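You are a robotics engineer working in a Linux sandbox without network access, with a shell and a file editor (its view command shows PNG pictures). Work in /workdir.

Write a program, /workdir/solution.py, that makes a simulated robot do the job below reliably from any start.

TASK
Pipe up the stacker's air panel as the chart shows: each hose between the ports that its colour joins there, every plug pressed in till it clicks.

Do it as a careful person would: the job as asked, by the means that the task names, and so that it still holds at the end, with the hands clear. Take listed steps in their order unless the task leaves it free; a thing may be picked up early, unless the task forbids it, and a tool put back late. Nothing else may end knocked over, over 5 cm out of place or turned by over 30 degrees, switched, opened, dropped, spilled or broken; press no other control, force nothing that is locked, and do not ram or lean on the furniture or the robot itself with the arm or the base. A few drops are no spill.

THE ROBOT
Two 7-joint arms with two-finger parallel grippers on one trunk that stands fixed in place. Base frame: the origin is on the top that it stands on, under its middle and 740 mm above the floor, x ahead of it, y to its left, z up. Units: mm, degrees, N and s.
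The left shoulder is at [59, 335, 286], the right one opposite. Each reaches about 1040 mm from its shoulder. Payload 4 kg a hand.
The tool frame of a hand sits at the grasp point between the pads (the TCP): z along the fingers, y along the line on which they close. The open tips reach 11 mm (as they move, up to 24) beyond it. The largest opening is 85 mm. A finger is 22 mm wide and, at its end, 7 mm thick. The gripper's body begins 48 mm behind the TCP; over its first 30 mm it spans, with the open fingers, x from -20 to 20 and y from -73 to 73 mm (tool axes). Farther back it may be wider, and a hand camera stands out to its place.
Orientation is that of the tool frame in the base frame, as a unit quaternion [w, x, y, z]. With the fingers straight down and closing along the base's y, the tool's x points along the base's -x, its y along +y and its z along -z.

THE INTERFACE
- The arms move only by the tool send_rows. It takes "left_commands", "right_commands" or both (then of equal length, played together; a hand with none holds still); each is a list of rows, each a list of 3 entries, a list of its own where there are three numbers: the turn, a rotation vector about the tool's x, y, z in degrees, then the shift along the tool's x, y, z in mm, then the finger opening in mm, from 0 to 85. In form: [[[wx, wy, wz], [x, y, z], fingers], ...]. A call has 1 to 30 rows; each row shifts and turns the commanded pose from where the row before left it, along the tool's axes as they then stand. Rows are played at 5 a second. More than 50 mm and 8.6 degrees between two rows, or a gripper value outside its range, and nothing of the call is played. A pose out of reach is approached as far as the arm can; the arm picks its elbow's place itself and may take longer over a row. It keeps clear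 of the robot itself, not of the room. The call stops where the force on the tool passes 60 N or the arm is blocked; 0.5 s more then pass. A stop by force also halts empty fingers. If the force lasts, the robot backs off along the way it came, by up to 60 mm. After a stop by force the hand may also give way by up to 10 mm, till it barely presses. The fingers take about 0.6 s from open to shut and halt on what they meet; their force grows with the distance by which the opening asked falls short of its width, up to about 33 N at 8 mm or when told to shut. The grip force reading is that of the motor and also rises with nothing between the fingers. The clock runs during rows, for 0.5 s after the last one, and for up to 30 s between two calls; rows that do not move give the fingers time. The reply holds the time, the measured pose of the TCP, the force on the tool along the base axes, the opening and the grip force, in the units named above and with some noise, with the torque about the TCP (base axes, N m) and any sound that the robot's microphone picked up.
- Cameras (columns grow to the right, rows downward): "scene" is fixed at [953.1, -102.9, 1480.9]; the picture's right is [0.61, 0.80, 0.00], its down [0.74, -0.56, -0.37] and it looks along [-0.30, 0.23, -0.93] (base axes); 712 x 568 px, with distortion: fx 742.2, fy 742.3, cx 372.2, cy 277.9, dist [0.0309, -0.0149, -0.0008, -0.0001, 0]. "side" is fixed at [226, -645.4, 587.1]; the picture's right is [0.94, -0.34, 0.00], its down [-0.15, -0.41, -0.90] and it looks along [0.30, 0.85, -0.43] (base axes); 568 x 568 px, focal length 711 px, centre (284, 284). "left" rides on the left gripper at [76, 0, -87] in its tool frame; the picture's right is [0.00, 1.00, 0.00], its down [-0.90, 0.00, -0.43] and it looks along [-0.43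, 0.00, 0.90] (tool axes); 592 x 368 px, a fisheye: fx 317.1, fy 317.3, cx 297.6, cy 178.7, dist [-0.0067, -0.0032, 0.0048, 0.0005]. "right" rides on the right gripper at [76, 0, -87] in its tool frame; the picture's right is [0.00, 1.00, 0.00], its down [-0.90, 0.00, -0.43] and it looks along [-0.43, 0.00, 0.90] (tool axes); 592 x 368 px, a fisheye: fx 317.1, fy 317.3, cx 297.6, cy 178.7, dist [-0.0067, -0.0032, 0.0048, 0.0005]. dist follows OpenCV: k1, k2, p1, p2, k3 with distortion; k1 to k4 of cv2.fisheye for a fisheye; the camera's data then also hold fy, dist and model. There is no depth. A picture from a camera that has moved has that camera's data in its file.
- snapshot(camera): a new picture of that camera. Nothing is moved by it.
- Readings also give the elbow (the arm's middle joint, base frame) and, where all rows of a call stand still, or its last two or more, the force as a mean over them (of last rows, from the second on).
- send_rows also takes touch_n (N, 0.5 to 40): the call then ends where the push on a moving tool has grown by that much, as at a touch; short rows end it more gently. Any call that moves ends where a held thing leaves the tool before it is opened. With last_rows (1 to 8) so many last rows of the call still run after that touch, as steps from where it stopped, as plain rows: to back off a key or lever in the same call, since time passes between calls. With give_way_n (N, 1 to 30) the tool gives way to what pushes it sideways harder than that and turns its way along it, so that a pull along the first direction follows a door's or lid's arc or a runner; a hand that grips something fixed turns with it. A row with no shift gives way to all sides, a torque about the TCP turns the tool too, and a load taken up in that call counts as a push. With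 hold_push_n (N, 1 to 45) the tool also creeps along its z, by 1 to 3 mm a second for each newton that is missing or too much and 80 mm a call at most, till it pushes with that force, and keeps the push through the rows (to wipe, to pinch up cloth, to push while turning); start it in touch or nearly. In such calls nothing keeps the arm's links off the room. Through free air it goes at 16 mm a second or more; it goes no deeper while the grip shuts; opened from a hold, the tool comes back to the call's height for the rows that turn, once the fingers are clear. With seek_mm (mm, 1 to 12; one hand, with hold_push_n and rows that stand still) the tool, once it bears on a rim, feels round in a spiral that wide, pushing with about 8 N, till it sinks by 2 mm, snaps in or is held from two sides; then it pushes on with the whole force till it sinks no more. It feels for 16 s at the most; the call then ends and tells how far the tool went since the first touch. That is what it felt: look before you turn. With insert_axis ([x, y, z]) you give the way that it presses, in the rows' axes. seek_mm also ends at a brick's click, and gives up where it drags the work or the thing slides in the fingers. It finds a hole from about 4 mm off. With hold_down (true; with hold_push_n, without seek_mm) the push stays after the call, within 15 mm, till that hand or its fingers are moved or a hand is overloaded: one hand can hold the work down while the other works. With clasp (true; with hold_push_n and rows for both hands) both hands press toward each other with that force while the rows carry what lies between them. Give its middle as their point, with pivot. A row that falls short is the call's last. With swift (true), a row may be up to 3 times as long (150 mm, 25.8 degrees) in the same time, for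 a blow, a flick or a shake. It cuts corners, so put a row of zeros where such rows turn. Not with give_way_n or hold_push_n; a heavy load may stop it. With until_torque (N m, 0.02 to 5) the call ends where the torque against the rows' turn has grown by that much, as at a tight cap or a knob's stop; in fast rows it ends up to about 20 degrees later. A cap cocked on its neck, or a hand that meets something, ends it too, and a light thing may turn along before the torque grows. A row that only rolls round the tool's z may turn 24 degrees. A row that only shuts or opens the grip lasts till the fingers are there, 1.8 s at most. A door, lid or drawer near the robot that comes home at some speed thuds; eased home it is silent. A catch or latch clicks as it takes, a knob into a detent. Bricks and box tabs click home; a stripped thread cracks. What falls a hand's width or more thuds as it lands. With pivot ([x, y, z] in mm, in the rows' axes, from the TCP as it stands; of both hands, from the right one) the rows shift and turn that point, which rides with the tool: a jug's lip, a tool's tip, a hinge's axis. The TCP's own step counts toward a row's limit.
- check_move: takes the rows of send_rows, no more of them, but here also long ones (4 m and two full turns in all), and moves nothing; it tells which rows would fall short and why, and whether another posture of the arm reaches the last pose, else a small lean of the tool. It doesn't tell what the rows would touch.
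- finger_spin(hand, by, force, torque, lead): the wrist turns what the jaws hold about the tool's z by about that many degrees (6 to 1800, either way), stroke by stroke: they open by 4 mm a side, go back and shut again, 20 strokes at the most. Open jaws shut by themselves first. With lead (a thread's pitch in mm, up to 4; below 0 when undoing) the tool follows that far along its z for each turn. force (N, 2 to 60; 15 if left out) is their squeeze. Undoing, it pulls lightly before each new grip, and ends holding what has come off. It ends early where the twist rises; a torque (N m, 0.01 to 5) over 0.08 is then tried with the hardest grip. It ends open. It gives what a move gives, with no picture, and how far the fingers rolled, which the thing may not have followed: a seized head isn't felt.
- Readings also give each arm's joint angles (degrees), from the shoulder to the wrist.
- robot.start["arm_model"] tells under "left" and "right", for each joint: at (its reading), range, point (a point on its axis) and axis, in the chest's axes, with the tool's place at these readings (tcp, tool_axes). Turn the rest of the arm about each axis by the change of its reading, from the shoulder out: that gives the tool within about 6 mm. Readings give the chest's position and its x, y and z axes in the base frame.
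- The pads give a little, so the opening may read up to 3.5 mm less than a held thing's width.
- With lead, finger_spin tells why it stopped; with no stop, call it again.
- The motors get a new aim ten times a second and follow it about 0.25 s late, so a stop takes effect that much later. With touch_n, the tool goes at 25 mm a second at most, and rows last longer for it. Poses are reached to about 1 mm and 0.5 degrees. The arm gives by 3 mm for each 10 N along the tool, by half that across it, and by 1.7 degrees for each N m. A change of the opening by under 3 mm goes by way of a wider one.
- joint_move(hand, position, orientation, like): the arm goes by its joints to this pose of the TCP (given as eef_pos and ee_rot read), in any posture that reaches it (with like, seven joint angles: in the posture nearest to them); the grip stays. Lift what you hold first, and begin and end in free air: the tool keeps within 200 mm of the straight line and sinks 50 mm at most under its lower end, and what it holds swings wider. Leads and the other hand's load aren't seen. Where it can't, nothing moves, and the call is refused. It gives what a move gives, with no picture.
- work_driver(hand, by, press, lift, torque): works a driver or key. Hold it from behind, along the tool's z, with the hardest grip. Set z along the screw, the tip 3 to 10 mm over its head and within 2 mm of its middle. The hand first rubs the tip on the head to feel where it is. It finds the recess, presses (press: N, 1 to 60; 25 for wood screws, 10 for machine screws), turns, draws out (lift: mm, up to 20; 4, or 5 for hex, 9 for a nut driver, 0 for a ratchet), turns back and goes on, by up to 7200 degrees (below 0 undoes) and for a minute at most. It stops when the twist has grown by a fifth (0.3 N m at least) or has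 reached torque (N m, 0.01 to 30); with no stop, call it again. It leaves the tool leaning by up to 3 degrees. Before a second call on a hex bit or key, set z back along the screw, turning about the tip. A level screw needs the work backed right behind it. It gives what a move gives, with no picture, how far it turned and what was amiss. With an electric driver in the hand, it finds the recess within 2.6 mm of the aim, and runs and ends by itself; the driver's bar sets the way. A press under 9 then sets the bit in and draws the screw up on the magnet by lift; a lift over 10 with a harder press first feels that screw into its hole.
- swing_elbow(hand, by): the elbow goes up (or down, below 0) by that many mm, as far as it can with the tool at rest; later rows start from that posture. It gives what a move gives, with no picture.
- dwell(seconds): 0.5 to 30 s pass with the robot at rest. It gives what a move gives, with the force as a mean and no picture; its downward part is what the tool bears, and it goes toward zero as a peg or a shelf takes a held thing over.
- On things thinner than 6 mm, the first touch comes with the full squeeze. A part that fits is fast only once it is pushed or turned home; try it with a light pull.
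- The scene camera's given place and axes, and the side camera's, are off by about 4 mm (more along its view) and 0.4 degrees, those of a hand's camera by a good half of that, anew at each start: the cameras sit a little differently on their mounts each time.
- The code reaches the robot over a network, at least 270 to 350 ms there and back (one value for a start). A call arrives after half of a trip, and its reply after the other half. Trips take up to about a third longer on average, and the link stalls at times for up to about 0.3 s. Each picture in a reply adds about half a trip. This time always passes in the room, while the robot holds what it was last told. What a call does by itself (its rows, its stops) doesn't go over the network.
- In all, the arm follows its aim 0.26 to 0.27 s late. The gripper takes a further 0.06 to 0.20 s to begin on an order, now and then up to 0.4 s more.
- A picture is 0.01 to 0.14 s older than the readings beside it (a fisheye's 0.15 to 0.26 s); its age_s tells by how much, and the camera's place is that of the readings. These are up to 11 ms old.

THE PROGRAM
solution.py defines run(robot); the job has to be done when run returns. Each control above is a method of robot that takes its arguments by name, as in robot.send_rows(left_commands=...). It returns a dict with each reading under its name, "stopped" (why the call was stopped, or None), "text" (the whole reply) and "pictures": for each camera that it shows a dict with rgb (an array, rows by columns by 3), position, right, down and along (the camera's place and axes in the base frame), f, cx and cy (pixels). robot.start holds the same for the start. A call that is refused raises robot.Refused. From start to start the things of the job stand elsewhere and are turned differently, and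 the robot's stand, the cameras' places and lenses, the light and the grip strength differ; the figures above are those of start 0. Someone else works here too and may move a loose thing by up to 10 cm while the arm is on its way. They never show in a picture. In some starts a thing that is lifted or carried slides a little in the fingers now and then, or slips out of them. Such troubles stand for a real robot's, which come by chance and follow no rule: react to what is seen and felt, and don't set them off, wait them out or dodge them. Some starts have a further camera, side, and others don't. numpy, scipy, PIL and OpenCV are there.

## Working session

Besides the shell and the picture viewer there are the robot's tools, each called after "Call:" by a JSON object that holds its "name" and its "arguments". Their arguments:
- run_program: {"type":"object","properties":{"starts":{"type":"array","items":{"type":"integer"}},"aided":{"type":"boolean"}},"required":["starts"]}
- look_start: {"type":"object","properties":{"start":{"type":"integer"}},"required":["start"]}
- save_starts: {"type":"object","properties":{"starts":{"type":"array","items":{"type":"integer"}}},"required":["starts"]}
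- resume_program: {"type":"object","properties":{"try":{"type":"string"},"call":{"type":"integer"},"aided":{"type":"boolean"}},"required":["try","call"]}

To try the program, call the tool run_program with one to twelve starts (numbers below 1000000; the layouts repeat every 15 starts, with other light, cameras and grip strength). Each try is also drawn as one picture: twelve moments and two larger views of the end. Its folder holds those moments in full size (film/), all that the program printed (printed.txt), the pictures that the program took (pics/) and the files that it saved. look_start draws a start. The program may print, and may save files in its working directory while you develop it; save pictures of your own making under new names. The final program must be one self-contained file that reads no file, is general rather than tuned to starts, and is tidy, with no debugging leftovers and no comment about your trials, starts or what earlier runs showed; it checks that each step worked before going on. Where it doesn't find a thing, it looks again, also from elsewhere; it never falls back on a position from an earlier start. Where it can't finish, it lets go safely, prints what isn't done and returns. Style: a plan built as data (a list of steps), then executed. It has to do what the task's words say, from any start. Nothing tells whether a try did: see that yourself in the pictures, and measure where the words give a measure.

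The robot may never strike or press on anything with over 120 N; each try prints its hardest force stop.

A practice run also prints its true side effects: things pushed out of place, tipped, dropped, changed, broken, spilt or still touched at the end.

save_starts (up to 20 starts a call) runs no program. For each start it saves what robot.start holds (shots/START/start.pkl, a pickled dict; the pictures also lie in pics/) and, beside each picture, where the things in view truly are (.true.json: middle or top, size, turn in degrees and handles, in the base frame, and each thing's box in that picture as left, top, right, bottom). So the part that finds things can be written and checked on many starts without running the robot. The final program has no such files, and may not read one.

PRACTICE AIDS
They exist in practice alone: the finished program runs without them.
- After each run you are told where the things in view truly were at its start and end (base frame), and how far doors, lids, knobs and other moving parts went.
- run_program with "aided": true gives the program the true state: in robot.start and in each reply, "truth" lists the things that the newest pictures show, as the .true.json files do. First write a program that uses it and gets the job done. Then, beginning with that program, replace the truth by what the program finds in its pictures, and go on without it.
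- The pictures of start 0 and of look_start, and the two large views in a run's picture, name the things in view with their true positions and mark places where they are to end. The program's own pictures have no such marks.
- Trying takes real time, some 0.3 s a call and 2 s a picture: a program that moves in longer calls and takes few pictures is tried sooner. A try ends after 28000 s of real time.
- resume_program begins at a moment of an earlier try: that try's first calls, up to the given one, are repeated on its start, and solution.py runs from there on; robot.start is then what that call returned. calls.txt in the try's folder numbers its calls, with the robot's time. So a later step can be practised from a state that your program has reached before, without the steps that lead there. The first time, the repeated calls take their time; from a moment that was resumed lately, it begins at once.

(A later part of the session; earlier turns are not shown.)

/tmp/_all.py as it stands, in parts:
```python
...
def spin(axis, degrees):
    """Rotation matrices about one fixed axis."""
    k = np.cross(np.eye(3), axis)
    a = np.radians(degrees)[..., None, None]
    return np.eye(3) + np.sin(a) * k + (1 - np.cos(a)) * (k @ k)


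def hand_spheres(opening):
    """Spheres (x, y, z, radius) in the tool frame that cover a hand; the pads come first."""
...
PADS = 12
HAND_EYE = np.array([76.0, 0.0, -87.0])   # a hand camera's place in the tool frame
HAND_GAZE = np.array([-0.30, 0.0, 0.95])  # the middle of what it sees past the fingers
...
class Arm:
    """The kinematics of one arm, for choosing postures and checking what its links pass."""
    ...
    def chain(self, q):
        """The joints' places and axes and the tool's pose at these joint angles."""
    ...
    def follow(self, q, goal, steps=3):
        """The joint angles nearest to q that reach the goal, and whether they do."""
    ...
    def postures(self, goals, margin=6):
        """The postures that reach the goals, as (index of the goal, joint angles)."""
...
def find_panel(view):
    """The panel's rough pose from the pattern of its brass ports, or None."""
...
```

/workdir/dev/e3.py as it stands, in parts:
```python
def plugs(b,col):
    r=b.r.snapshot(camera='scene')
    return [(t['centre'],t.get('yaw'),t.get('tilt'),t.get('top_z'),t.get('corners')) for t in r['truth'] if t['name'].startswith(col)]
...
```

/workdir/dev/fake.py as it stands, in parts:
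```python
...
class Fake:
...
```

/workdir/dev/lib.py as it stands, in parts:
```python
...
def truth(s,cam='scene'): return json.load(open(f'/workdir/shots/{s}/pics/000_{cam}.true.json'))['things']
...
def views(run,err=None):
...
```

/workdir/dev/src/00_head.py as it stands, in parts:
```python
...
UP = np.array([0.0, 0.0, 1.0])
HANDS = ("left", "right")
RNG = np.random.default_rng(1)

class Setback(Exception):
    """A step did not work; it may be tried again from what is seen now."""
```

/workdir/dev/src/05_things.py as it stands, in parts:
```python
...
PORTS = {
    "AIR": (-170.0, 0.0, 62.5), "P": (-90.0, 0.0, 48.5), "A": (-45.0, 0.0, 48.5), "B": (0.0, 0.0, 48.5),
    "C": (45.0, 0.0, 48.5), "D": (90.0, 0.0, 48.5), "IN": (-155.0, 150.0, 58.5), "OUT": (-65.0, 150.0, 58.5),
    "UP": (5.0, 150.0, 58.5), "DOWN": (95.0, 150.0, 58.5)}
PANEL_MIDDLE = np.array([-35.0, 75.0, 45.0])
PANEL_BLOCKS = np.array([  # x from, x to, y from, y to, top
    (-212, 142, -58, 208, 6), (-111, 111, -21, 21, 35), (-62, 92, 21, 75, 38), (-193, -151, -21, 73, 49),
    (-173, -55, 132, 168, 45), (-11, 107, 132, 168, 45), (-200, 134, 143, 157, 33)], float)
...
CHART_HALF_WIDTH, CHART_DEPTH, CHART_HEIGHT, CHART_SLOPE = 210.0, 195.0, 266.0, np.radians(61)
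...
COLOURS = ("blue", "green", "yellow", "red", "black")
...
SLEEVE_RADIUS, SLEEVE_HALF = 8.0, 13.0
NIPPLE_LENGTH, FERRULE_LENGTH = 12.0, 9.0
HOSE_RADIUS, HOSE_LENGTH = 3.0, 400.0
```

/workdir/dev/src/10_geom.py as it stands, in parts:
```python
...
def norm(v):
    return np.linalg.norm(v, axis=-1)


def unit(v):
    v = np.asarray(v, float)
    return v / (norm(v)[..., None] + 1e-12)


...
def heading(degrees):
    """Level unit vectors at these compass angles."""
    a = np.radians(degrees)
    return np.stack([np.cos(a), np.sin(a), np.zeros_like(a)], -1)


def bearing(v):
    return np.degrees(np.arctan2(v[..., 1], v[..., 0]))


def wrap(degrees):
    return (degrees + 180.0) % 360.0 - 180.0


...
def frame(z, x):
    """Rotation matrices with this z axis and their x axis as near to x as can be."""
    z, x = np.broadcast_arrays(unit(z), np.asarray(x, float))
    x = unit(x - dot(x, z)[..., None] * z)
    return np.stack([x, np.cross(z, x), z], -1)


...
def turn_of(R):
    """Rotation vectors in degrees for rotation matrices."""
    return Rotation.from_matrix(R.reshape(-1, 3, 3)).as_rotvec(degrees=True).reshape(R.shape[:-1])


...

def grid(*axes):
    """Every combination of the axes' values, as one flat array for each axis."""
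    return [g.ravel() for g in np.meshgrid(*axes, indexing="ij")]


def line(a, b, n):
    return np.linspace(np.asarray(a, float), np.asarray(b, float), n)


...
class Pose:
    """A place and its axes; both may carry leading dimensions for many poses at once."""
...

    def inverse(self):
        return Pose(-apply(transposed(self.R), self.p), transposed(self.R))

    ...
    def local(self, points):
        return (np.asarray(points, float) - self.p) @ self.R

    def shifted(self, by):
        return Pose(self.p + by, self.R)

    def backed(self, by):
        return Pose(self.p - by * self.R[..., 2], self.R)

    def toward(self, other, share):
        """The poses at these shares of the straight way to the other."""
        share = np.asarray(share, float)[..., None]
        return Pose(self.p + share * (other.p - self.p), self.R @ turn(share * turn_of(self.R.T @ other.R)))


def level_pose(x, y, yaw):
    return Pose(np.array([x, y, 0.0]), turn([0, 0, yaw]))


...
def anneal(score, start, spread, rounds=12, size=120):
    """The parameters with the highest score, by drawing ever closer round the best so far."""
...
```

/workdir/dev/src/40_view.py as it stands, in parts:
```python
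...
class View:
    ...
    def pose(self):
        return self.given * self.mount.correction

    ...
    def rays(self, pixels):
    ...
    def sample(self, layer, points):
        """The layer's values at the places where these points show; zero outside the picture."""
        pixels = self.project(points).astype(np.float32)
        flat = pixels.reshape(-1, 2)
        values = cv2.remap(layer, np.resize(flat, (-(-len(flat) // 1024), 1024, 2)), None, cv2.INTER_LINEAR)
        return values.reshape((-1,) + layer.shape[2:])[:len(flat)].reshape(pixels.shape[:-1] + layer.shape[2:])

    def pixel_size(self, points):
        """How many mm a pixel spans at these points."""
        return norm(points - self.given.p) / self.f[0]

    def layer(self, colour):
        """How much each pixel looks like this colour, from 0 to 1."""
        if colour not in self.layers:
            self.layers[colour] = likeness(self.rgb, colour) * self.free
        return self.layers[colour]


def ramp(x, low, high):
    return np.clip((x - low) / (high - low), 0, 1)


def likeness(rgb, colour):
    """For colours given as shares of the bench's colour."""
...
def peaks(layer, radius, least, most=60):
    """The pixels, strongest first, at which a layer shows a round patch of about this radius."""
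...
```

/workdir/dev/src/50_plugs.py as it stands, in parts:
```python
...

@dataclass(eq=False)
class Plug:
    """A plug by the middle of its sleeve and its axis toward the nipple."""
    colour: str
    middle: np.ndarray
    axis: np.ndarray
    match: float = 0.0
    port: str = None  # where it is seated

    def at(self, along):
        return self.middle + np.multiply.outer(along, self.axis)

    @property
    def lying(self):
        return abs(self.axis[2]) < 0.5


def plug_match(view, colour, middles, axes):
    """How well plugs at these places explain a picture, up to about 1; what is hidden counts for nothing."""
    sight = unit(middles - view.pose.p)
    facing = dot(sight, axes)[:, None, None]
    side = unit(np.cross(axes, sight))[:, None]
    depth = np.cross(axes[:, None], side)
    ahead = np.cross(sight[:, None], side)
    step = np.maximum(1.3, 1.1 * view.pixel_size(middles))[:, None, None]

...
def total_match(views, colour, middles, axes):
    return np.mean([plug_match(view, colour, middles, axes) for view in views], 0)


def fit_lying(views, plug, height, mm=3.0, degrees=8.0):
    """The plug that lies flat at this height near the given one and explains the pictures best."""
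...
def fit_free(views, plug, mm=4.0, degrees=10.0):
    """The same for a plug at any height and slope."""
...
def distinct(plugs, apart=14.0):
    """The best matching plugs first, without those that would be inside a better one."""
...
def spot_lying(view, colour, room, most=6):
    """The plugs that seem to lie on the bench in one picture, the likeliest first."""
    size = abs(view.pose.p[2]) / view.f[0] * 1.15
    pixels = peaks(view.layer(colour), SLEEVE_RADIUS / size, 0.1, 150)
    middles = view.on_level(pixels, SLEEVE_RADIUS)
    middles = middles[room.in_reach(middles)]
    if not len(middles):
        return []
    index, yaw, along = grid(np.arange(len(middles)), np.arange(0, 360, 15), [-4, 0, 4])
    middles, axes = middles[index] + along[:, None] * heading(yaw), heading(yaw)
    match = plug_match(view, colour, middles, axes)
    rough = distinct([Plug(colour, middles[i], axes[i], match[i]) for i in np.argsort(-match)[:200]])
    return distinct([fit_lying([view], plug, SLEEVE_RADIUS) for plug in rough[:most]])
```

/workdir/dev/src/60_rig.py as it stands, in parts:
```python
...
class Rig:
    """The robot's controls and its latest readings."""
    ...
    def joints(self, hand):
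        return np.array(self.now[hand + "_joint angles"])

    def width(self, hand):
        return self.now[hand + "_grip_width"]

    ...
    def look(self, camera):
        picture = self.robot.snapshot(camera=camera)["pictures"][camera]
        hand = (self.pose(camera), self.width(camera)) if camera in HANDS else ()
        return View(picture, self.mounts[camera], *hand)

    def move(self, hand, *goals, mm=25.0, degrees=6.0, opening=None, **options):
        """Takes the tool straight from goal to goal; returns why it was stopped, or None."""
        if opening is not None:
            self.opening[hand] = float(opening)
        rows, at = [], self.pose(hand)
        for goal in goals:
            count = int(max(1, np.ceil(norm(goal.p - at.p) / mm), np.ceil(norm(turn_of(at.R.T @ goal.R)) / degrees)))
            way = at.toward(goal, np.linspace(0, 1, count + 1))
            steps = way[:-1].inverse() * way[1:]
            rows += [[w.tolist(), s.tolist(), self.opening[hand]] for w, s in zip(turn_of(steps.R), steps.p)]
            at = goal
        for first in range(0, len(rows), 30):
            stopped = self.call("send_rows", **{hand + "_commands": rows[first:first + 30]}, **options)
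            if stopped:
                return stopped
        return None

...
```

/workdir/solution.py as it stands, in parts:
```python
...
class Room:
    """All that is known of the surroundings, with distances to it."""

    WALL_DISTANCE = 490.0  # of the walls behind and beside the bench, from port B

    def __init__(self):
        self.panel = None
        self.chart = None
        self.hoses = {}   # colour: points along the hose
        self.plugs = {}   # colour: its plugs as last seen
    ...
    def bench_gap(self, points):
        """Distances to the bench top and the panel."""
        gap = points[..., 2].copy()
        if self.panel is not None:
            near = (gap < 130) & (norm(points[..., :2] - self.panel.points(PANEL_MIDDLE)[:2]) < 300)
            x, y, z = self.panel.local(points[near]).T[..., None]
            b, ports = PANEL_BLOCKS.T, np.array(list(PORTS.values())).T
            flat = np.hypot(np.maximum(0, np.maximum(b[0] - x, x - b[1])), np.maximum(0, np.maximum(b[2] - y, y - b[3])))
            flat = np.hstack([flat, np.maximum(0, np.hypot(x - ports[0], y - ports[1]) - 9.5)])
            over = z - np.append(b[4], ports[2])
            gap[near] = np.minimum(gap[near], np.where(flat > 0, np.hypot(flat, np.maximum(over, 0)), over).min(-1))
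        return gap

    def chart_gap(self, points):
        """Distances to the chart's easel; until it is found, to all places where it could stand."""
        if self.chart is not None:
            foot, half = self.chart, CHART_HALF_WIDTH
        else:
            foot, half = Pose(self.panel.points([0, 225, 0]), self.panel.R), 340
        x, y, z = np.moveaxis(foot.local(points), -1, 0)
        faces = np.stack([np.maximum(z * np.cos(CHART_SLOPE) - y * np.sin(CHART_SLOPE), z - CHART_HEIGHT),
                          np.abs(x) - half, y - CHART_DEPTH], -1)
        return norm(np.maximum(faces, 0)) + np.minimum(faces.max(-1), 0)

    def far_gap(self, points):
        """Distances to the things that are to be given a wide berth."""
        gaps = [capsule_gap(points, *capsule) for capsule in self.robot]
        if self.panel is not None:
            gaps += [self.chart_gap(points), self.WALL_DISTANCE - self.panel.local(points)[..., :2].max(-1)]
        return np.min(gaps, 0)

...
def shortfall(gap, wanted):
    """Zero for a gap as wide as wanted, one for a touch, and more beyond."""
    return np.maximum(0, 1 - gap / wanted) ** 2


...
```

```bash
cd /workdir/dev && python3 - <<'EOF'
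p='src/05_things.py'; s=open(p).read()
s=s.replace("HOSE_RADIUS, HOSE_LENGTH = 3.0, 400.0","HOSE_RADIUS, HOSE_LENGTH = 3.0, 380.0\nARCH_SPAN = 80.0  # how far beside a seated plug the hose sets its other plug down")
s=s.replace("PANEL_MIDDLE =","BENCH_EDGE, WALL_DISTANCE = -165.0, 490.0  # the edge in front of the valve row; the walls behind and right of B\nPANEL_MIDDLE =")
s=s.rstrip()+'\n\n\n'
open(p,'w').write(s)
p='src/50_plugs.py'; s=open(p).read()
a=s.index('@dataclass(eq=False)'); b=s.index('def plug_match')
s=s[:a]+s[b:]
s+='''def spot_anywhere(views, colour, allowed, most=4):
    """The plugs, at any height and slope, that the last of these pictures shows at allowed places."""
    view = views[-1]
    pixels = np.concatenate([peaks(view.layer(colour), radius, 0.12, 25) for radius in (7, 11, 17)])
    middles = (view.pose.p + np.geomspace(95, 460, 13)[:, None, None] * view.rays(pixels)).reshape(-1, 3)
    middles = middles[allowed(middles)]
    if not len(middles):
        return []
    slopes = [(0, 1), (18, 6), (42, 10), (66, 14), (90, 20), (118, 12), (150, 6)]
    axes = np.concatenate([heading(np.arange(n) * 360 / n) * np.sin(np.radians(s)) - UP * np.cos(np.radians(s))
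                           for s, n in slopes])
    i, j = grid(np.arange(len(middles)), np.arange(len(axes)))
    match = plug_match(view, colour, middles[i], axes[j])
    rough = distinct([Plug(colour, middles[i[k]], axes[j[k]], match[k]) for k in np.argsort(-match)[:300]], 30)
    found = []
    for plug in rough[:most]:
        plug = fit_free([view], plug, 6, 15)
        sight = unit(plug.middle - view.pose.p)
        mirrored = plug.axis - 2 * (plug.axis @ sight) * sight
        shift, share = grid(np.arange(-45, 46, 3.0), np.linspace(-0.2, 1.2, 8))
        middles = plug.middle + shift[:, None] * sight
        slanted = unit(plug.axis + share[:, None] * (mirrored - plug.axis))
        best = total_match(views, colour, middles, slanted).argmax()
        found.append(settle(views, Plug(colour, middles[best], slanted[best])))
    return distinct([plug for plug in found if allowed(plug.middle[None])[0]])


def settle(views, plug):
    """Fits a plug to the pictures; as lying flat on the bench or the plate if they don't tell otherwise."""
    best = fit_free(views, plug)
    if abs(best.axis[2]) < 0.4 and best.middle[2] < 32:
        eye = views[-1].pose.p
        for height in (SLEEVE_RADIUS, SLEEVE_RADIUS + PANEL_BLOCKS[0, 4]):
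            middle = eye + (best.middle - eye) * (height - eye[2]) / (best.middle[2] - eye[2])
            flat = fit_lying(views, Plug(plug.colour, middle, best.axis), height)
            if flat.match > best.match - 0.04:
                return flat
    return best


def fit_sway(views, hose):
    """Bends the model of a hose between its two plugs to where the pictures show it."""
    layers = [cv2.GaussianBlur(view.layer(hose.colour), (0, 0), 1.5)
              - cv2.GaussianBlur(view.layer(hose.colour), (0, 0), 3.0 / view.pixel_size(hose.plugs[0].middle) + 4)
              for view in views]

    def score(x):
        curves = hose_curves(*hose.plugs, x.reshape(-1, 2, 3))
        match = [view.sample(layer, curves).clip(0, 0.3).mean(-1) for view, layer in zip(views, layers)]
        return np.mean(match, 0) / 0.3 - 0.05 * (x ** 2).mean(-1) / 50 ** 2

    hose.sway = anneal(score, np.zeros(6), [45, 45, 5] * 2, 10, 240)[0].reshape(2, 3)


'''
open(p,'w').write(s)
EOF
cat > src/30_room.py <<'EOF'
# ---------------------------------------------------------------- hoses, and what must not be hit

@dataclass(eq=False)
class Plug:
    """A plug by the middle of its sleeve and its axis toward the nipple."""
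    colour: str
    middle: np.ndarray
    axis: np.ndarray
    match: float = 0.0  # how well it explains the pictures
    port: str = None    # where it is seated

    def at(self, along):
        return self.middle + np.multiply.outer(along, self.axis)

    @property
    def lying(self):
        return abs(self.axis[2]) < 0.6

    def frames(self, rolls):
        """Poses with z toward the nipple: x is up at roll 0 if it lies, or at that compass angle if it stands."""
        R = frame(self.axis, UP if self.lying else [1, 0, 0]) @ spin(UP, -np.asarray(rolls, float))
        return Pose(np.broadcast_to(self.middle, R.shape[:-1]), R)


def hose_curves(a, b, sways, count=48):
    """Points along a hose from plug a to plug b; each sway shifts the two handles of its curve."""
    t = np.linspace(0, 1, count)[:, None]
    near, far = 3 * t * (1 - t) ** 2, 3 * t * t * (1 - t)
    back = -SLEEVE_HALF - FERRULE_LENGTH
    chord = ((1 - t) ** 3 + near) * a.at(back) + (far + t ** 3) * b.at(back)
    chord = chord + near * sways[:, None, 0] + far * sways[:, None, 1]
    rise = -near * a.axis - far * b.axis
    handle = np.full((len(sways), 1, 1), 200.0)
    for _ in range(4):
        length = norm(np.diff(chord + handle * rise, axis=1)).sum(1)
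        handle = np.clip(handle + (HOSE_LENGTH - length[:, None, None]) / 1.4, 20, 300)
    return np.maximum(chord + handle * rise, [-np.inf, -np.inf, HOSE_RADIUS])


@dataclass
class Hose:
    colour: str
    plugs: list = field(default_factory=list)
    sway: np.ndarray = field(default_factory=lambda: np.zeros((2, 3)))

    @property
    def seated(self):
        return [plug for plug in self.plugs if plug.port]

    @property
    def loose(self):
        return [plug for plug in self.plugs if not plug.port]

    def other(self, plug):
        return next((p for p in self.plugs if p is not plug), None)

    def curve(self):
        return hose_curves(*self.plugs, self.sway[None])[0] if len(self.plugs) == 2 else np.zeros((0, 3))

    def beads(self, but=None):
        """Rows of (x, y, z, stiffness) that outline it, leaving out one plug and the hose next to that."""
        curve = self.curve()
        stiffness, kept, rows = np.ones(len(curve)), np.ones(len(curve), bool), []
        for plug in self.plugs:
            away = norm(curve - plug.middle)
            if plug is but:
                kept &= away > 60
                continue
            firm = 8.0 if plug.port else 3.0
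            along, angle = grid([-19, -10, -3, 4, 11], np.arange(0, 360, 60))
            ring = (heading(angle) * np.where(along < -SLEEVE_HALF, 2, 5)[:, None]) @ plug.frames(0).R.T
            rows.append(np.insert(plug.at(along) + ring, 3, firm, -1))
            stiffness = np.maximum(stiffness, firm * ramp(away, 110, 20))
        return np.concatenate(rows + [np.column_stack([curve, stiffness])[kept]])


class Cloud:
    """Beads as thick as a hose, and the cost of coming near them."""

    def __init__(self, *beads):
        self.beads = np.concatenate([[[0, 0, -1e3, 0]], *beads])
        self.tree = cKDTree(self.beads[:, :3])

    def cost(self, points, radii, wanted):
        """For sets of spheres along the last axis: about 1 for a touch of a soft hose."""
        far = np.max(radii) + wanted + HOSE_RADIUS
        gap, index = np.full(points.shape[:-1], np.inf), np.zeros(points.shape[:-1], int)
        if len(self.beads) > 1:
            near = ((points > self.beads[1:, :3].min(0) - far) & (points < self.beads[1:, :3].max(0) + far)).all(-1)
            gap[near], index[near] = self.tree.query(points[near], distance_upper_bound=far)
        return (self.beads[index % len(self.beads), 3] * shortfall(gap - radii - HOSE_RADIUS, wanted)).max(-1)


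def shortfall(gap, wanted):
    """Zero for a gap as wide as wanted, one for a touch, and more beyond."""
    return np.maximum(0, 1 - gap / wanted) ** 2


def capsule_gap(points, a, b, radius):
    share = np.clip((points - a) @ (b - a) / ((b - a) @ (b - a)), 0, 1)
    return norm(points - a - share[..., None] * (b - a)) - radius


class Room:
    """All that is known of the surroundings, with distances to it."""

    def __init__(self):
        self.panel = None
        self.chart = None
        self.hoses = {colour: Hose(colour) for colour in COLOURS}
        self.robot = []  # capsules of the mast, the arms' feet and the resting arm

    def port(self, name):
        return self.panel.points(PORTS[name])

    def seated(self, colour, port):
        """The plug as it sits in this port."""
        return Plug(colour, self.port(port) + SLEEVE_HALF * UP, -UP, 1.0, port)

    def cloud(self, but=None):
        """All hoses but the one of this colour."""
        return Cloud(*(hose.beads() for hose in self.hoses.values() if hose.colour != but))

    def edge_gap(self, points):
        """How far these places are inside the bench's front edge."""
        return self.panel.local(points)[..., 1] - BENCH_EDGE

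    def may_hold_plug(self, points):
        """Whether these places are on or over the bench, within reach and not inside anything."""
        inside = (self.edge_gap(points) > -40) & (self.panel.local(points)[..., :2].max(-1) < WALL_DISTANCE)
        free = (self.bench_gap(points + 8 * UP) > 4) & (self.chart is None or self.chart_gap(points) > 0)
        return inside & free & (norm(points) < 1200)

    def bench_gap(self, points):
        """Distances to the bench top and the panel."""
        gap = points[..., 2].copy()
        if self.panel is not None:
            near = (gap < 130) & (norm(points[..., :2] - self.panel.points(PANEL_MIDDLE)[:2]) < 300)
            x, y, z = self.panel.local(points[near]).astype(np.float32).T[..., None]
            b, ports = np.float32(PANEL_BLOCKS.T), np.float32(list(PORTS.values())).T
            flat = np.hypot(np.maximum(0, np.maximum(b[0] - x, x - b[1])), np.maximum(0, np.maximum(b[2] - y, y - b[3])))
            flat = np.hstack([flat, np.maximum(0, np.hypot(x - ports[0], y - ports[1]) - 9)])
            over = z - np.append(b[4], ports[2])
            gap[near] = np.minimum(gap[near], np.where(flat > 0, np.hypot(flat, np.maximum(over, 0)), over).min(-1))
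        return gap

    def ground(self, points):
        """The height of whatever is under a plug that stands at these places."""
        x, y, _ = np.moveaxis(self.panel.local(points), -1, 0)[..., None]
        b = PANEL_BLOCKS.T
        return (b[4] * ((x > b[0] - 4) & (x < b[1] + 4) & (y > b[2] - 4) & (y < b[3] + 4))).max(-1)

    def chart_gap(self, points):
        """Distances to the chart's easel; until it is found, to all places where it could stand."""
        if self.chart is not None:
            foot, half = self.chart, CHART_HALF_WIDTH
        else:
            foot, half = Pose(self.panel.points([0, 225, 0]), self.panel.R), 340
        x, y, z = np.moveaxis(foot.local(points), -1, 0)
        faces = np.stack([np.maximum(z * np.cos(CHART_SLOPE) - y * np.sin(CHART_SLOPE), z - CHART_HEIGHT),
                          np.abs(x) - half, y - CHART_DEPTH], -1)
        return norm(np.maximum(faces, 0)) + np.minimum(faces.max(-1), 0)

    def far_gap(self, points):
        """Distances to the things that are to be given a wide berth."""
        gaps = [capsule_gap(points, *capsule) for capsule in self.robot]
        if self.panel is not None:
            gaps += [self.chart_gap(points), WALL_DISTANCE - self.panel.local(points)[..., :2].max(-1)]
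        return np.min(gaps, 0)


EOF
sed -i 's/room.in_reach(/room.may_hold_plug(/' src/50_plugs.py
python3 - <<'EOF'
p='/workdir/dev/src/40_view.py'; s=open(p).read()
s=s.replace('''def ramp(x, low, high):
    return np.clip((x - low) / (high - low), 0, 1)


''','')
open(p,'w').write(s)
p='/workdir/dev/src/10_geom.py'; s=open(p).read()
s=s.replace('''def grid(''','''def ramp(x, low, high):
    return np.clip((x - low) / (high - low), 0, 1)


def grid(''')
s=s.replace('''    def inverse(self):''','''    @staticmethod
    def joined(poses):
        return Pose(np.concatenate([np.reshape(pose.p, (-1, 3)) for pose in poses]),
                    np.concatenate([np.reshape(pose.R, (-1, 3, 3)) for pose in poses]))

    def inverse(self):''')
s=s.replace('''        return Pose(self.p + by, self.R)''','''        p = self.p + by
        return Pose(p, np.broadcast_to(self.R, p.shape + (3,)))''')
s=s.replace('''        return Pose(self.p - by * self.R[..., 2], self.R)''','''        return self.shifted(-by * self.R[..., 2])''')
s=s.replace('''def level_pose(''','''def steps_through(poses, mm, degrees):
    """The straight way from pose to pose in steps no longer than this, beginning with the first pose."""
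    ways = [poses[0]]
    for a, b in itertools.pairwise(poses):
        count = int(max(1, np.ceil(norm(b.p - a.p) / mm), np.ceil(norm(turn_of(a.R.T @ b.R)) / degrees)))
        ways.append(a.toward(b, np.arange(1, count + 1) / count))
    return Pose.joined(ways)


def level_pose(''')
open(p,'w').write(s)
p='/workdir/dev/src/60_rig.py'; s=open(p).read()
a=s.index("        rows, at = [], self.pose(hand)"); b=s.index("        for first in range")
s=s[:a]+'''        way = steps_through([self.pose(hand), *goals], mm, degrees)
        steps = way[:-1].inverse() * way[1:]
        rows = [[w.tolist(), s.tolist(), self.opening[hand]] for w, s in zip(turn_of(steps.R), steps.p)]
'''+s[b:]
open(p,'w').write(s)
EOF
cat > src/65_route.py <<'EOF'
# ---------------------------------------------------------------- getting about

BLOCKED = 1000.0  # costs are in seconds' worth; this one means that it can't be done


class Pilot:
    """Moves one arm at a time through the room without hitting anything."""

    def __init__(self, rig, room):
        self.rig, self.room = rig, room

    def take_stock(self, hand=None, carried=None):
        """Makes obstacles of the robot, of the other arm if a hand is named, and of all hoses not carried."""
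        capsules = [(0 * UP, 900 * UP, 28), (np.array([-60.0, 0, 60]), 60 * UP, 70)]
        for arm in self.rig.arms.values():
            capsules += [(arm.shoulder * [1, 1, 0], arm.shoulder - 60 * UP, 48),
                         (arm.shoulder - 40 * UP, arm.shoulder, 72)]
        if hand is not None:
            places, _, tool = self.rig.arms[other_hand(hand)].chain(self.rig.joints(other_hand(hand)))
            capsules += [(places[1], places[3], 72), (places[3], places[5], 68), (places[5], tool.backed(30).p, 95)]
        self.room.robot, self.cloud = capsules, self.room.cloud(carried)

    def link_gaps(self, hand, q):
        """How near the arm's links come to hard things, the links' centres and the tool's pose."""
        arm = self.rig.arms[hand]
        links, tool = arm.links(q)
        hard = (np.minimum(self.room.far_gap(links), links[..., 2] - 70) - arm.LINK_RADII).min(-1)
        own = np.min([norm(tool.backed(back).p[..., None, :] - links[..., :2, :]).min(-1) for back in (0, 100, 200)], 0)
        return np.minimum(hard, own - 150), links, tool

    def posture_cost(self, hand, q, hoses=True):
        """The cost of working in these postures."""
        arm = self.rig.arms[hand]
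        hard, links, _ = self.link_gaps(hand, q)
        margin = arm.margin(q)
        cost = 5 * shortfall(margin, 28) + 6 * shortfall(hard, 50) + BLOCKED * ((hard < 8) | (margin < 3))
        return cost + (2 * self.cloud.cost(links, arm.LINK_RADII, 25) if hoses else 0)

    def trace(self, hand, q, poses):
        """Follows the straight way through the poses from each posture: where it ends, and its worst cost."""
        way, cost = steps_through(poses, 35, 12), np.zeros(len(q))
        for goal in (way[i] for i in range(len(way.p))):
            q, reached = self.rig.arms[hand].follow(q, goal)
            cost = np.maximum(cost, self.posture_cost(hand, q) + BLOCKED * ~reached)
        return q, cost

    def _hazard(self, hand, q, load=None):
        """For postures on the way: the gap to hard things and a cost for coming near hoses."""
        hard, links, tool = self.link_gaps(hand, q)
        spheres = hand_spheres(max(self.rig.width(hand), 16))
        points = tool.points(spheres[:, :3])
        gaps = np.minimum(self.room.bench_gap(points), self.room.far_gap(points)) - spheres[:, 3]
        soft = np.maximum(self.cloud.cost(points, spheres[:, 3], 35), self.cloud.cost(links, Arm.LINK_RADII, 35))
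        return np.minimum(hard, gaps.min(-1)), soft + (0 if load is None else load(tool))

    def _rate(self, hand, routes, load):
        """The cost of routes that go by the joints from posture to posture."""
        legs = np.diff(routes, axis=1)
        seconds = np.abs(legs).max(-1) / 19
        share = np.linspace(0, 1, int(np.clip(3 * seconds.max(), 8, 24)))[:, None]
        hard, soft = self._hazard(hand, routes[:, :-1, None] + share * legs[:, :, None], load)
        least = np.minimum(18, np.minimum(hard[:, 0, 0], hard[:, -1, -1]) - 3)
        cost = (1.3 + seconds * (1 + (8 * soft + 6 * shortfall(hard, 50)).mean(-1))).sum(-1) + 10 * soft.max((1, 2))
        return cost + BLOCKED * (hard.min((1, 2)) < least)

    def _detours(self, hand, start, end):
        """Sets of routes that go up and over, and then ever wider at random."""
        arm = self.rig.arms[hand]
        share, lift = grid([0, 0.25, 0.5, 0.75, 1], [50, 110, 180, 260])
        via = start + share[:, None] * (end - start)
        tools = arm.chain(via)[2]
        inward = unit((arm.shoulder - tools.p) * [1, 1, 0]) * ramp(norm(tools.p - arm.shoulder), 600, 900)[:, None]
        for part in (0.35, 0.7, 1.0):
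            via = arm.follow(via, tools.shifted(part * lift[:, None] * (UP + 0.6 * inward)))[0]
        yield via[:, None]
        first, second = grid(np.arange(8), np.arange(12, 20))
        yield np.stack([via[first], via[second]], 1)
        for stops, spread in ((1, 15), (2, 15), (2, 30), (3, 35)):
            shares = np.sort(RNG.beta(*[(2, 0.6, 0.8)[stops - 1]] * 2, (40, stops)), axis=1)[..., None]
            scatter = spread * RNG.standard_normal((40, stops, 7)) * [0.5, 0.3, 0.5, 0.6, 1, 1, 1]
            via = start + shares * (end - start) + scatter
            via[..., 1] -= np.sign(via[..., 1]) * RNG.uniform(5, 35, (40, 1))
            yield via

    def route(self, hand, start, end, load=None):
        """The cheapest way found between two postures: its cost and the postures to pass."""
        arm = self.rig.arms[hand]
        best = np.array([start, end])
        best_cost = self._rate(hand, best[None], load)[0]
        for effort, via in enumerate(self._detours(hand, start, end)):
            if best_cost < np.abs(end - start).max() / 19 + 5 + 3 * effort:
                break
            via = np.clip(via, np.maximum(arm.low + 6, [-999, -999, -999, 22, -999, -999, -999]), arm.high - 6)
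            routes = np.concatenate([np.tile(start, (len(via), 1, 1)), via, np.tile(end, (len(via), 1, 1))], 1)
            costs = self._rate(hand, routes, load)
            if costs.min() < best_cost:
                best, best_cost = routes[costs.argmin()], costs.min()
        return best_cost, best

    def _legs(self, hand, start, end):
        """Splits a move by the joints into parts in which the tool strays little."""
        places = self.rig.arms[hand].chain(line(start, end, 15))[2].p
        strays = capsule_gap(places, places[0], places[-1] + 1e-3, 0).max()
        sinks = min(places[0, 2], places[-1, 2]) - places[:, 2].min()
        if strays < 150 and sinks < 35:
            return [end]
        middle = (start + end) / 2
        return self._legs(hand, start, middle) + self._legs(hand, middle, end)

    def travel_time(self, hand, q):
        return np.abs(q - self.rig.joints(hand)).max(-1) / 19

    def travel(self, hand, postures, costs, goals=None, load=None):
        """Goes to the posture for which its own cost and that of the way are least; returns its index."""
        start = self.rig.joints(hand)
        floor = costs + self.travel_time(hand, postures)
        index = np.argsort(floor)[:min(24, np.sum(costs < BLOCKED))]
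        if not len(index):
            raise Setback(f"the {hand} arm can't get there")
        direct = self._rate(hand, np.stack([np.tile(start, (len(index), 1)), postures[index]], 1), load)
        best = (BLOCKED, None, None)
        for i in index[np.argsort(floor[index] + np.minimum(direct / 4, 12))][:5]:
            if best[0] > floor[i] + 8:
                cost, way = self.route(hand, start, postures[i], load)
                best = min(best, (cost + costs[i], i, way), key=lambda found: found[0])
        cost, i, way = best
        if cost >= BLOCKED:
            raise Setback(f"no free way for the {hand} arm")
        stops = [q for a, b in itertools.pairwise(way) for q in self._legs(hand, a, b)]
        for q in stops[:-1]:
            self.rig.swing(hand, q)
        self.rig.swing(hand, stops[-1], None if goals is None else goals[i])
        return i

    def stand_at(self, hand, tools, costs=0.0):
        """Takes the empty hand to the handiest of these poses that is well clear of everything."""
        self.take_stock(hand)
        index, q = self.rig.arms[hand].postures(tools, 10)
        costs = np.broadcast_to(costs, len(tools.p))[index] + 3 * shortfall(self.rig.arms[hand].margin(q), 30)
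        keep = np.argsort(costs + self.travel_time(hand, q))[:400]
        hard, soft = self._hazard(hand, q[keep])
        self.travel(hand, q[keep], costs[keep] + 30 * soft + 6 * shortfall(hard, 60) + BLOCKED * (hard < 22))

    def look_at(self, hand, target, distances, elevations, azimuths=range(0, 360, 30), rate=None):
        """Takes a picture of the target with the hand's camera, from the handiest of these sides."""
        distance, elevation, azimuth, roll = grid(distances, elevations, azimuths, np.arange(0, 360, 45))
        out = heading(azimuth) * np.cos(np.radians(elevation))[:, None] + UP * np.sin(np.radians(elevation))[:, None]
        eyes = Pose(target + distance[:, None] * out, frame(-out, heading(azimuth + 90)) @ spin(UP, roll))
        tools = eyes * Pose(HAND_EYE, frame(HAND_GAZE, [0, 1, 0])).inverse()
        tools = tools[(tools.R[:, 2, 2] < -0.25) & (tools.p[:, 2] > 60)]
        self.stand_at(hand, tools, 0.0 if rate is None else rate(tools))
        return self.rig.look(hand)

    def park(self, hand):
        """Draws the arm back to its own side, high over the bench, unless it is there already."""
        arm, side = self.rig.arms[hand], 1 if hand == "left" else -1
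        angle, reach, roll = grid(side * np.array([60, 80, 100]), [330, 400], np.arange(0, 360, 30))
        tools = Pose(arm.shoulder + reach[:, None] * heading(angle) + 150 * UP, frame(-UP, heading(roll)))
        if norm(tools.p - self.rig.pose(hand).p).min() > 20:
            self.stand_at(hand, tools, np.abs(np.abs(angle) - 80) / 10)


EOF
sed -i 's/^class Setback/def other_hand(hand):\n    return HANDS[hand == "left"]\n\n\nclass Setback/' src/00_head.py
cat > src/70_plan.py <<'EOF'
# ---------------------------------------------------------------- choosing how to hold and seat a plug

TILTS = np.array([35.0, 45.0, 55.0])  # of the fingers toward the nipple, from square to the plug
ROLLS = np.arange(0.0, 360.0, 15.0)   # the sides of a plug that the hand may come from
OPENING = 32.0
STAGING_COST = 25.0
HAND_COSTS = np.array([0.0, 2.0])


def grip_pose(tilt, depth, side=1):
    """The tool in a plug's frame, the pads' corners this deep past its axis; side 1 has the camera at the nipple."""
    t = np.radians(np.asarray(tilt, float))[..., None]
    z, along = np.cos(t) * [-1, 0, 0] + np.sin(t) * UP, np.sin(t) * [1, 0, 0] + np.cos(t) * UP
    corner = np.array([-depth, 0, -2.0])
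    return Pose(corner + np.where(t < 0, -11, 11) * along - 23.5 * z, frame(z, np.asarray(side)[..., None] * along))


def grip_depth(plug):
    return 7.0 if plug.lying else 9.5


def strain(swing, twist):
    """The cost of swinging an arch round its seated plug, and of turning the other plug beyond that."""
    return 3 * (swing / 100) ** 4 + 3 * (twist / 90) ** 2 + 3 * (twist / 110) ** 6


class Planner:
    """Weighs the ways to hold plugs, by hand, tilt and roll, against what is in the way."""

    def __init__(self, rig, room, pilot):
        self.rig, self.room, self.pilot = rig, room, pilot

    def hard_cost(self, tools, opening=OPENING):
        """The cost of the hand's nearness to bench, panel, chart and robot."""
        spheres = hand_spheres(opening)
        points = tools.points(spheres[:, :3])
        bench = self.room.bench_gap(points) - spheres[:, 3]
        pads, rest = bench[..., :PADS].min(-1), bench[..., PADS:].min(-1)
        far = (self.room.far_gap(points) - spheres[:, 3]).min(-1)
        cost = 2 * shortfall(pads, 3) + 10 * shortfall(rest, 14) + 14 * shortfall(far, 45)
        return cost + BLOCKED * ((pads < -1.5) | (rest < 1) | (far < 8))

    def soft_cost(self, tools, cloud, lifts=(0, 45, 90, 145, 205), opening=OPENING):
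        """The cost of the hand's nearness to hoses at these poses, above them and as it backs off."""
        spheres = np.vstack([hand_spheres(opening), [(0, 0, -270, 46), (0, 0, -310, 62)]])
        ways = [tools.shifted(lift * UP) for lift in lifts] + [tools.backed(back) for back in (35, 70)]
        return np.max([cloud.cost(way.points(spheres[:, :3]), spheres[:, 3], 16) for way in ways], 0)

    def reach_costs(self, tools):
        """The cost of the best posture of each arm for each pose."""
        costs = np.full((len(HANDS), len(tools.p)), BLOCKED)
        for cost, hand in zip(costs, HANDS):
            index, q = self.rig.arms[hand].postures(tools)
            np.minimum.at(cost, index, self.pilot.posture_cost(hand, q, hoses=False))
        return costs + HAND_COSTS[:, None]

    def rate(self, tools, own, clouds):
        """Costs by (what is in the way, hand, pose): first what is always there, then each cloud."""
        costs = np.zeros((1 + len(clouds), len(HANDS), len(tools.p)))
        costs[0] = self.hard_cost(tools)
        free = np.flatnonzero(costs[0, 0] < BLOCKED)
        costs[0][:, free] += self.reach_costs(tools[free])
        free = np.flatnonzero(costs[0].min(0) < BLOCKED)
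        if len(free):
            costs[0][:, free] += self.soft_cost(tools[free], own, [0])
            for cost, cloud in zip(costs[1:], clouds):
                cost[:, free] = self.soft_cost(tools[free], cloud)
        return costs

    def holds(self, plug, hose, clouds):
        """The costs of holding this plug of this hose, by (what is in the way, hand, tilt, roll)."""
        tilt, roll = grid(TILTS, ROLLS)
        tools = plug.frames(roll) * grip_pose(tilt, grip_depth(plug))
        costs = self.rate(tools, Cloud(hose.beads(plug)), clouds)
        costs[0] += 0.6 * (tilt != 45) + (4 * (wrap(roll) / 15) ** 2 if plug.middle[2] < 20 and plug.lying else 0)
        return costs.reshape(costs.shape[:2] + (len(TILTS), len(ROLLS)))

    def hanging(self, seated, azimuth):
        """The hose as it stands when one plug is seated and the arch points this way."""
        place = seated.middle * [1, 1, 0] + ARCH_SPAN * heading(azimuth)
        place = place + (self.room.ground(place) + SLEEVE_HALF + NIPPLE_LENGTH) * UP
        return Hose(seated.colour, [seated, Plug(seated.colour, place, -UP)])

    def port_costs(self, colour, port, partner, clouds):
        """The costs of seating a first plug here, of taking the other one by where it lands, and of a second plug."""
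        seated = self.room.seated(colour, port)
        first = self.holds(seated, Hose(colour, [seated]), clouds)
        second = self.holds(seated, Hose(colour, [seated, self.room.seated(colour, partner)]), clouds)
        landings = []
        for azimuth in ROLLS[::2]:
            hose = self.hanging(seated, azimuth)
            plug = hose.plugs[1]
            costs = self.holds(plug, hose, clouds)
            around = plug.middle + 12 * heading(np.arange(0, 360, 45))
            drop = np.concatenate([hose.curve()[8::2], plug.middle + np.arange(0, 260, 20)[:, None] * UP])
            costs[0] += 4 * ramp(np.ptp(self.room.ground(around)), 6, 20)
            costs[0] += 12 * shortfall(self.room.far_gap(drop).min(), 45) + 6 * shortfall(self.room.bench_gap(plug.middle), 18)
            costs[1:] += np.reshape([2 * cloud.cost(drop, 8, 30) for cloud in clouds], (-1, 1, 1, 1))
            landings.append(costs)
        return first, np.stack(landings, 1), second

    def seating_costs(self, ports, tables, present):
        """The cost of the whole hose by (first port, side of the other plug, hand, tilt, roll) of the first seating."""
        result = []
        for one, other in (ports, ports[::-1]):
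            first, landing, second = (np.tensordot([1, *present], table, 1) for table in
                                      (tables[one][0], tables[one][1], tables[other][2]))
            swing = wrap(bearing(self.room.port(other) - self.room.port(one)) - ROLLS[::2])[:, None, None]
            carry = strain(swing, wrap(ROLLS - ROLLS[:, None] - swing))
            finish = (landing[..., None] + second[:, :, None] + carry[:, None, None]).min((1, 2, 3, 4)).clip(0, 200)
            finish = np.interp(ROLLS, ROLLS[::2], finish, period=360)
            finish = 0.6 * finish + 0.2 * (np.roll(finish, 1) + np.roll(finish, -1))
            result.append([first + np.roll(finish, side * len(ROLLS) // 4) for side in (1, -1)])
        return np.array(result)

    def pick_costs(self, hose):
        """The cost of picking a loose hose up, by (side of the other plug, hand, tilt), with the plug and roll."""
        costs = np.full((2, len(HANDS), len(TILTS)), BLOCKED)
        choices = np.empty(costs.shape, object)
        for plug in hose.plugs:
            holds = self.holds(plug, hose, [self.room.cloud(hose.colour)]).sum(0) + 20 * ramp(plug.match, 0.65, 0.4)
            for hand, tilt in np.ndindex(holds.shape[:2]):
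                roll = ROLLS[holds[hand, tilt].argmin()]
                side = int(hose.other(plug) is not None and plug.frames(roll).local(hose.other(plug).middle)[1] < 0)
                if holds[hand, tilt].min() < costs[side, hand, tilt]:
                    costs[side, hand, tilt], choices[side, hand, tilt] = holds[hand, tilt].min(), (plug, roll)
        return costs, choices

    def order(self, joins):
        """The order of the hoses in which those already fitted are least in the way."""
        self.pilot.take_stock()
        arches = {c: Cloud(Hose(c, [self.room.seated(c, port) for port in ports]).beads()) for c, ports in joins.items()}
        costs = {}
        for colour, ports in joins.items():
            others = [c for c in joins if c != colour]
            tables = {one: self.port_costs(colour, one, other, [arches[c] for c in others])
                      for one, other in (ports, ports[::-1])}
            picks = np.minimum(self.pick_costs(self.room.hoses[colour])[0], STAGING_COST)[..., None]
            for present in itertools.product((0, 1), repeat=len(others)):
                before = frozenset(itertools.compress(others, present))
                costs[colour, before] = (self.seating_costs(ports, tables, present) + picks).min()
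        return min(itertools.permutations(joins),
                   key=lambda order: sum(costs[c, frozenset(order[:i])] for i, c in enumerate(order)))


EOF
cat > t10.py <<'EOF'
from fake import *
JO={'blue':['AIR','P'],'green':['A','OUT'],'yellow':['B','IN'],'red':['C','DOWN'],'black':['D','UP']}
def setup(s):
    f=Fake(s); rig=Rig(f); room=Room(); pilot=Pilot(rig,room); v=rig.look('scene'); room.panel=find_panel(v)
    T=truth(s); T2=sum([truth(s,c) for c in ('left','right')],[])
    ch=[t for t in T+T2 if t['name']=='hose chart']
    pc=room.panel.points(PANEL_MIDDLE)
    offs=[]
    for col in COLOURS:
        for t in T:
            if t['name']==col+' hose plug':
                a=heading(t['yaw']+90.); c=np.array(t['centre']); a=a*np.sign(a@(pc-c))
                room.hoses[col].plugs.append(Plug(col,c-1.5*a,a,1.))
        for p in spot_lying(v,col,room,3):
            q=min(room.hoses[col].plugs,key=lambda q:norm(q.middle-p.middle))
            if p.match>.7: offs.append(q.middle-p.middle)
    room.panel.p[:2]+=np.median(offs,0)[:2]
    if ch: t=ch[0]; room.chart=level_pose(*(np.array(t['centre'])-95*heading(t['yaw']+90.))[:2],t['yaw'])
    else: room.chart=room.panel*level_pose(50,270,0)
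    return f,rig,room,pilot,Planner(rig,room,pilot),bool(ch)
if __name__=='__main__':
  for s in map(int,sys.argv[1:]):
    f,rig,room,pilot,pl,ch=setup(s); t0=time.time()
    order=pl.order(JO); print('start',s,'yaw %.0f'%bearing(room.panel.R[:,0]),'chart',room.panel.local(room.chart.p)[:2].round(),ch,order,'%.0fs'%(time.time()-t0))
    for col in order:
        pilot.take_stock(); ports=JO[col]; cl=[room.cloud(col)]
        tables={a:pl.port_costs(col,a,b,cl) for a,b in (ports,ports[::-1])}
        sc=pl.seating_costs(ports,tables,[1]); pk,chs=pl.pick_costs(room.hoses[col])
        tot=sc+np.minimum(pk,STAGING_COST)[...,None]; i=np.unravel_index(tot.argmin(),tot.shape)
        yaw=bearing(room.panel.R[:,0]); first=tables[ports[i[0]]][0].sum(0)[i[2:]]
        print(f"   {col:6} {ports[i[0]]:4} side {i[1]} {HANDS[i[2]]:5} tilt {TILTS[i[3]]:.0f} from {wrap(ROLLS[i[4]]-yaw):4.0f} land {wrap(ROLLS[i[4]]-yaw+(-90,90)[i[1]]):4.0f} total {tot.min():.1f} pick {pk[i[1:4]]:.1f} first {first:.1f} best2 {tables[ports[1-i[0]]][2].sum(0).min():.1f}")
        room.hoses[col]=Hose(col,[room.seated(col,p) for p in ports])
EOF
(python3 t10.py 0 6 > /tmp/a.txt 2>&1 &); python3 t10.py 9 13; sleep 3; cat /tmp/a.txt
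```

```text
start 9 yaw 89 chart [ 50. 270.] False ('yellow', 'green', 'blue', 'black', 'red') 7s
   yellow IN   side 1 left  tilt 45 from  -89 land    1 total 5.1 pick 1.5 first 1.5 best2 0.0
   green  A    side 1 left  tilt 45 from  -74 land   16 total 5.7 pick 0.1 first 1.8 best2 0.0
   blue   AIR  side 1 left  tilt 45 from -119 land  -29 total 0.2 pick 0.0 first 0.0 best2 0.1
   black  D    side 0 left  tilt 35 from -119 land  151 total 6.5 pick 1.7 first 0.8 best2 0.0
   red    DOWN side 0 left  tilt 35 from   31 land  -59 total 3.1 pick 1.6 first 0.6 best2 0.1
start 13 yaw 90 chart [100. 283.] True ('green', 'black', 'yellow', 'blue', 'red') 6s
   green  A    side 1 left  tilt 45 from  -60 land   30 total 1.4 pick 0.1 first 0.0 best2 0.0
   black  D    side 0 left  tilt 35 from -120 land  150 total 2.3 pick 0.8 first 0.6 best2 0.0
   yellow B    side 0 left  tilt 45 from  -60 land -150 total 5.9 pick 0.4 first 0.7 best2 1.6
   blue   AIR  side 1 left  tilt 45 from -120 land  -30 total 0.2 pick 0.0 first 0.0 best2 0.1
   red    DOWN side 0 left  tilt 35 from   30 land  -60 total 4.8 pick 3.3 first 0.6 best2 0.1
```

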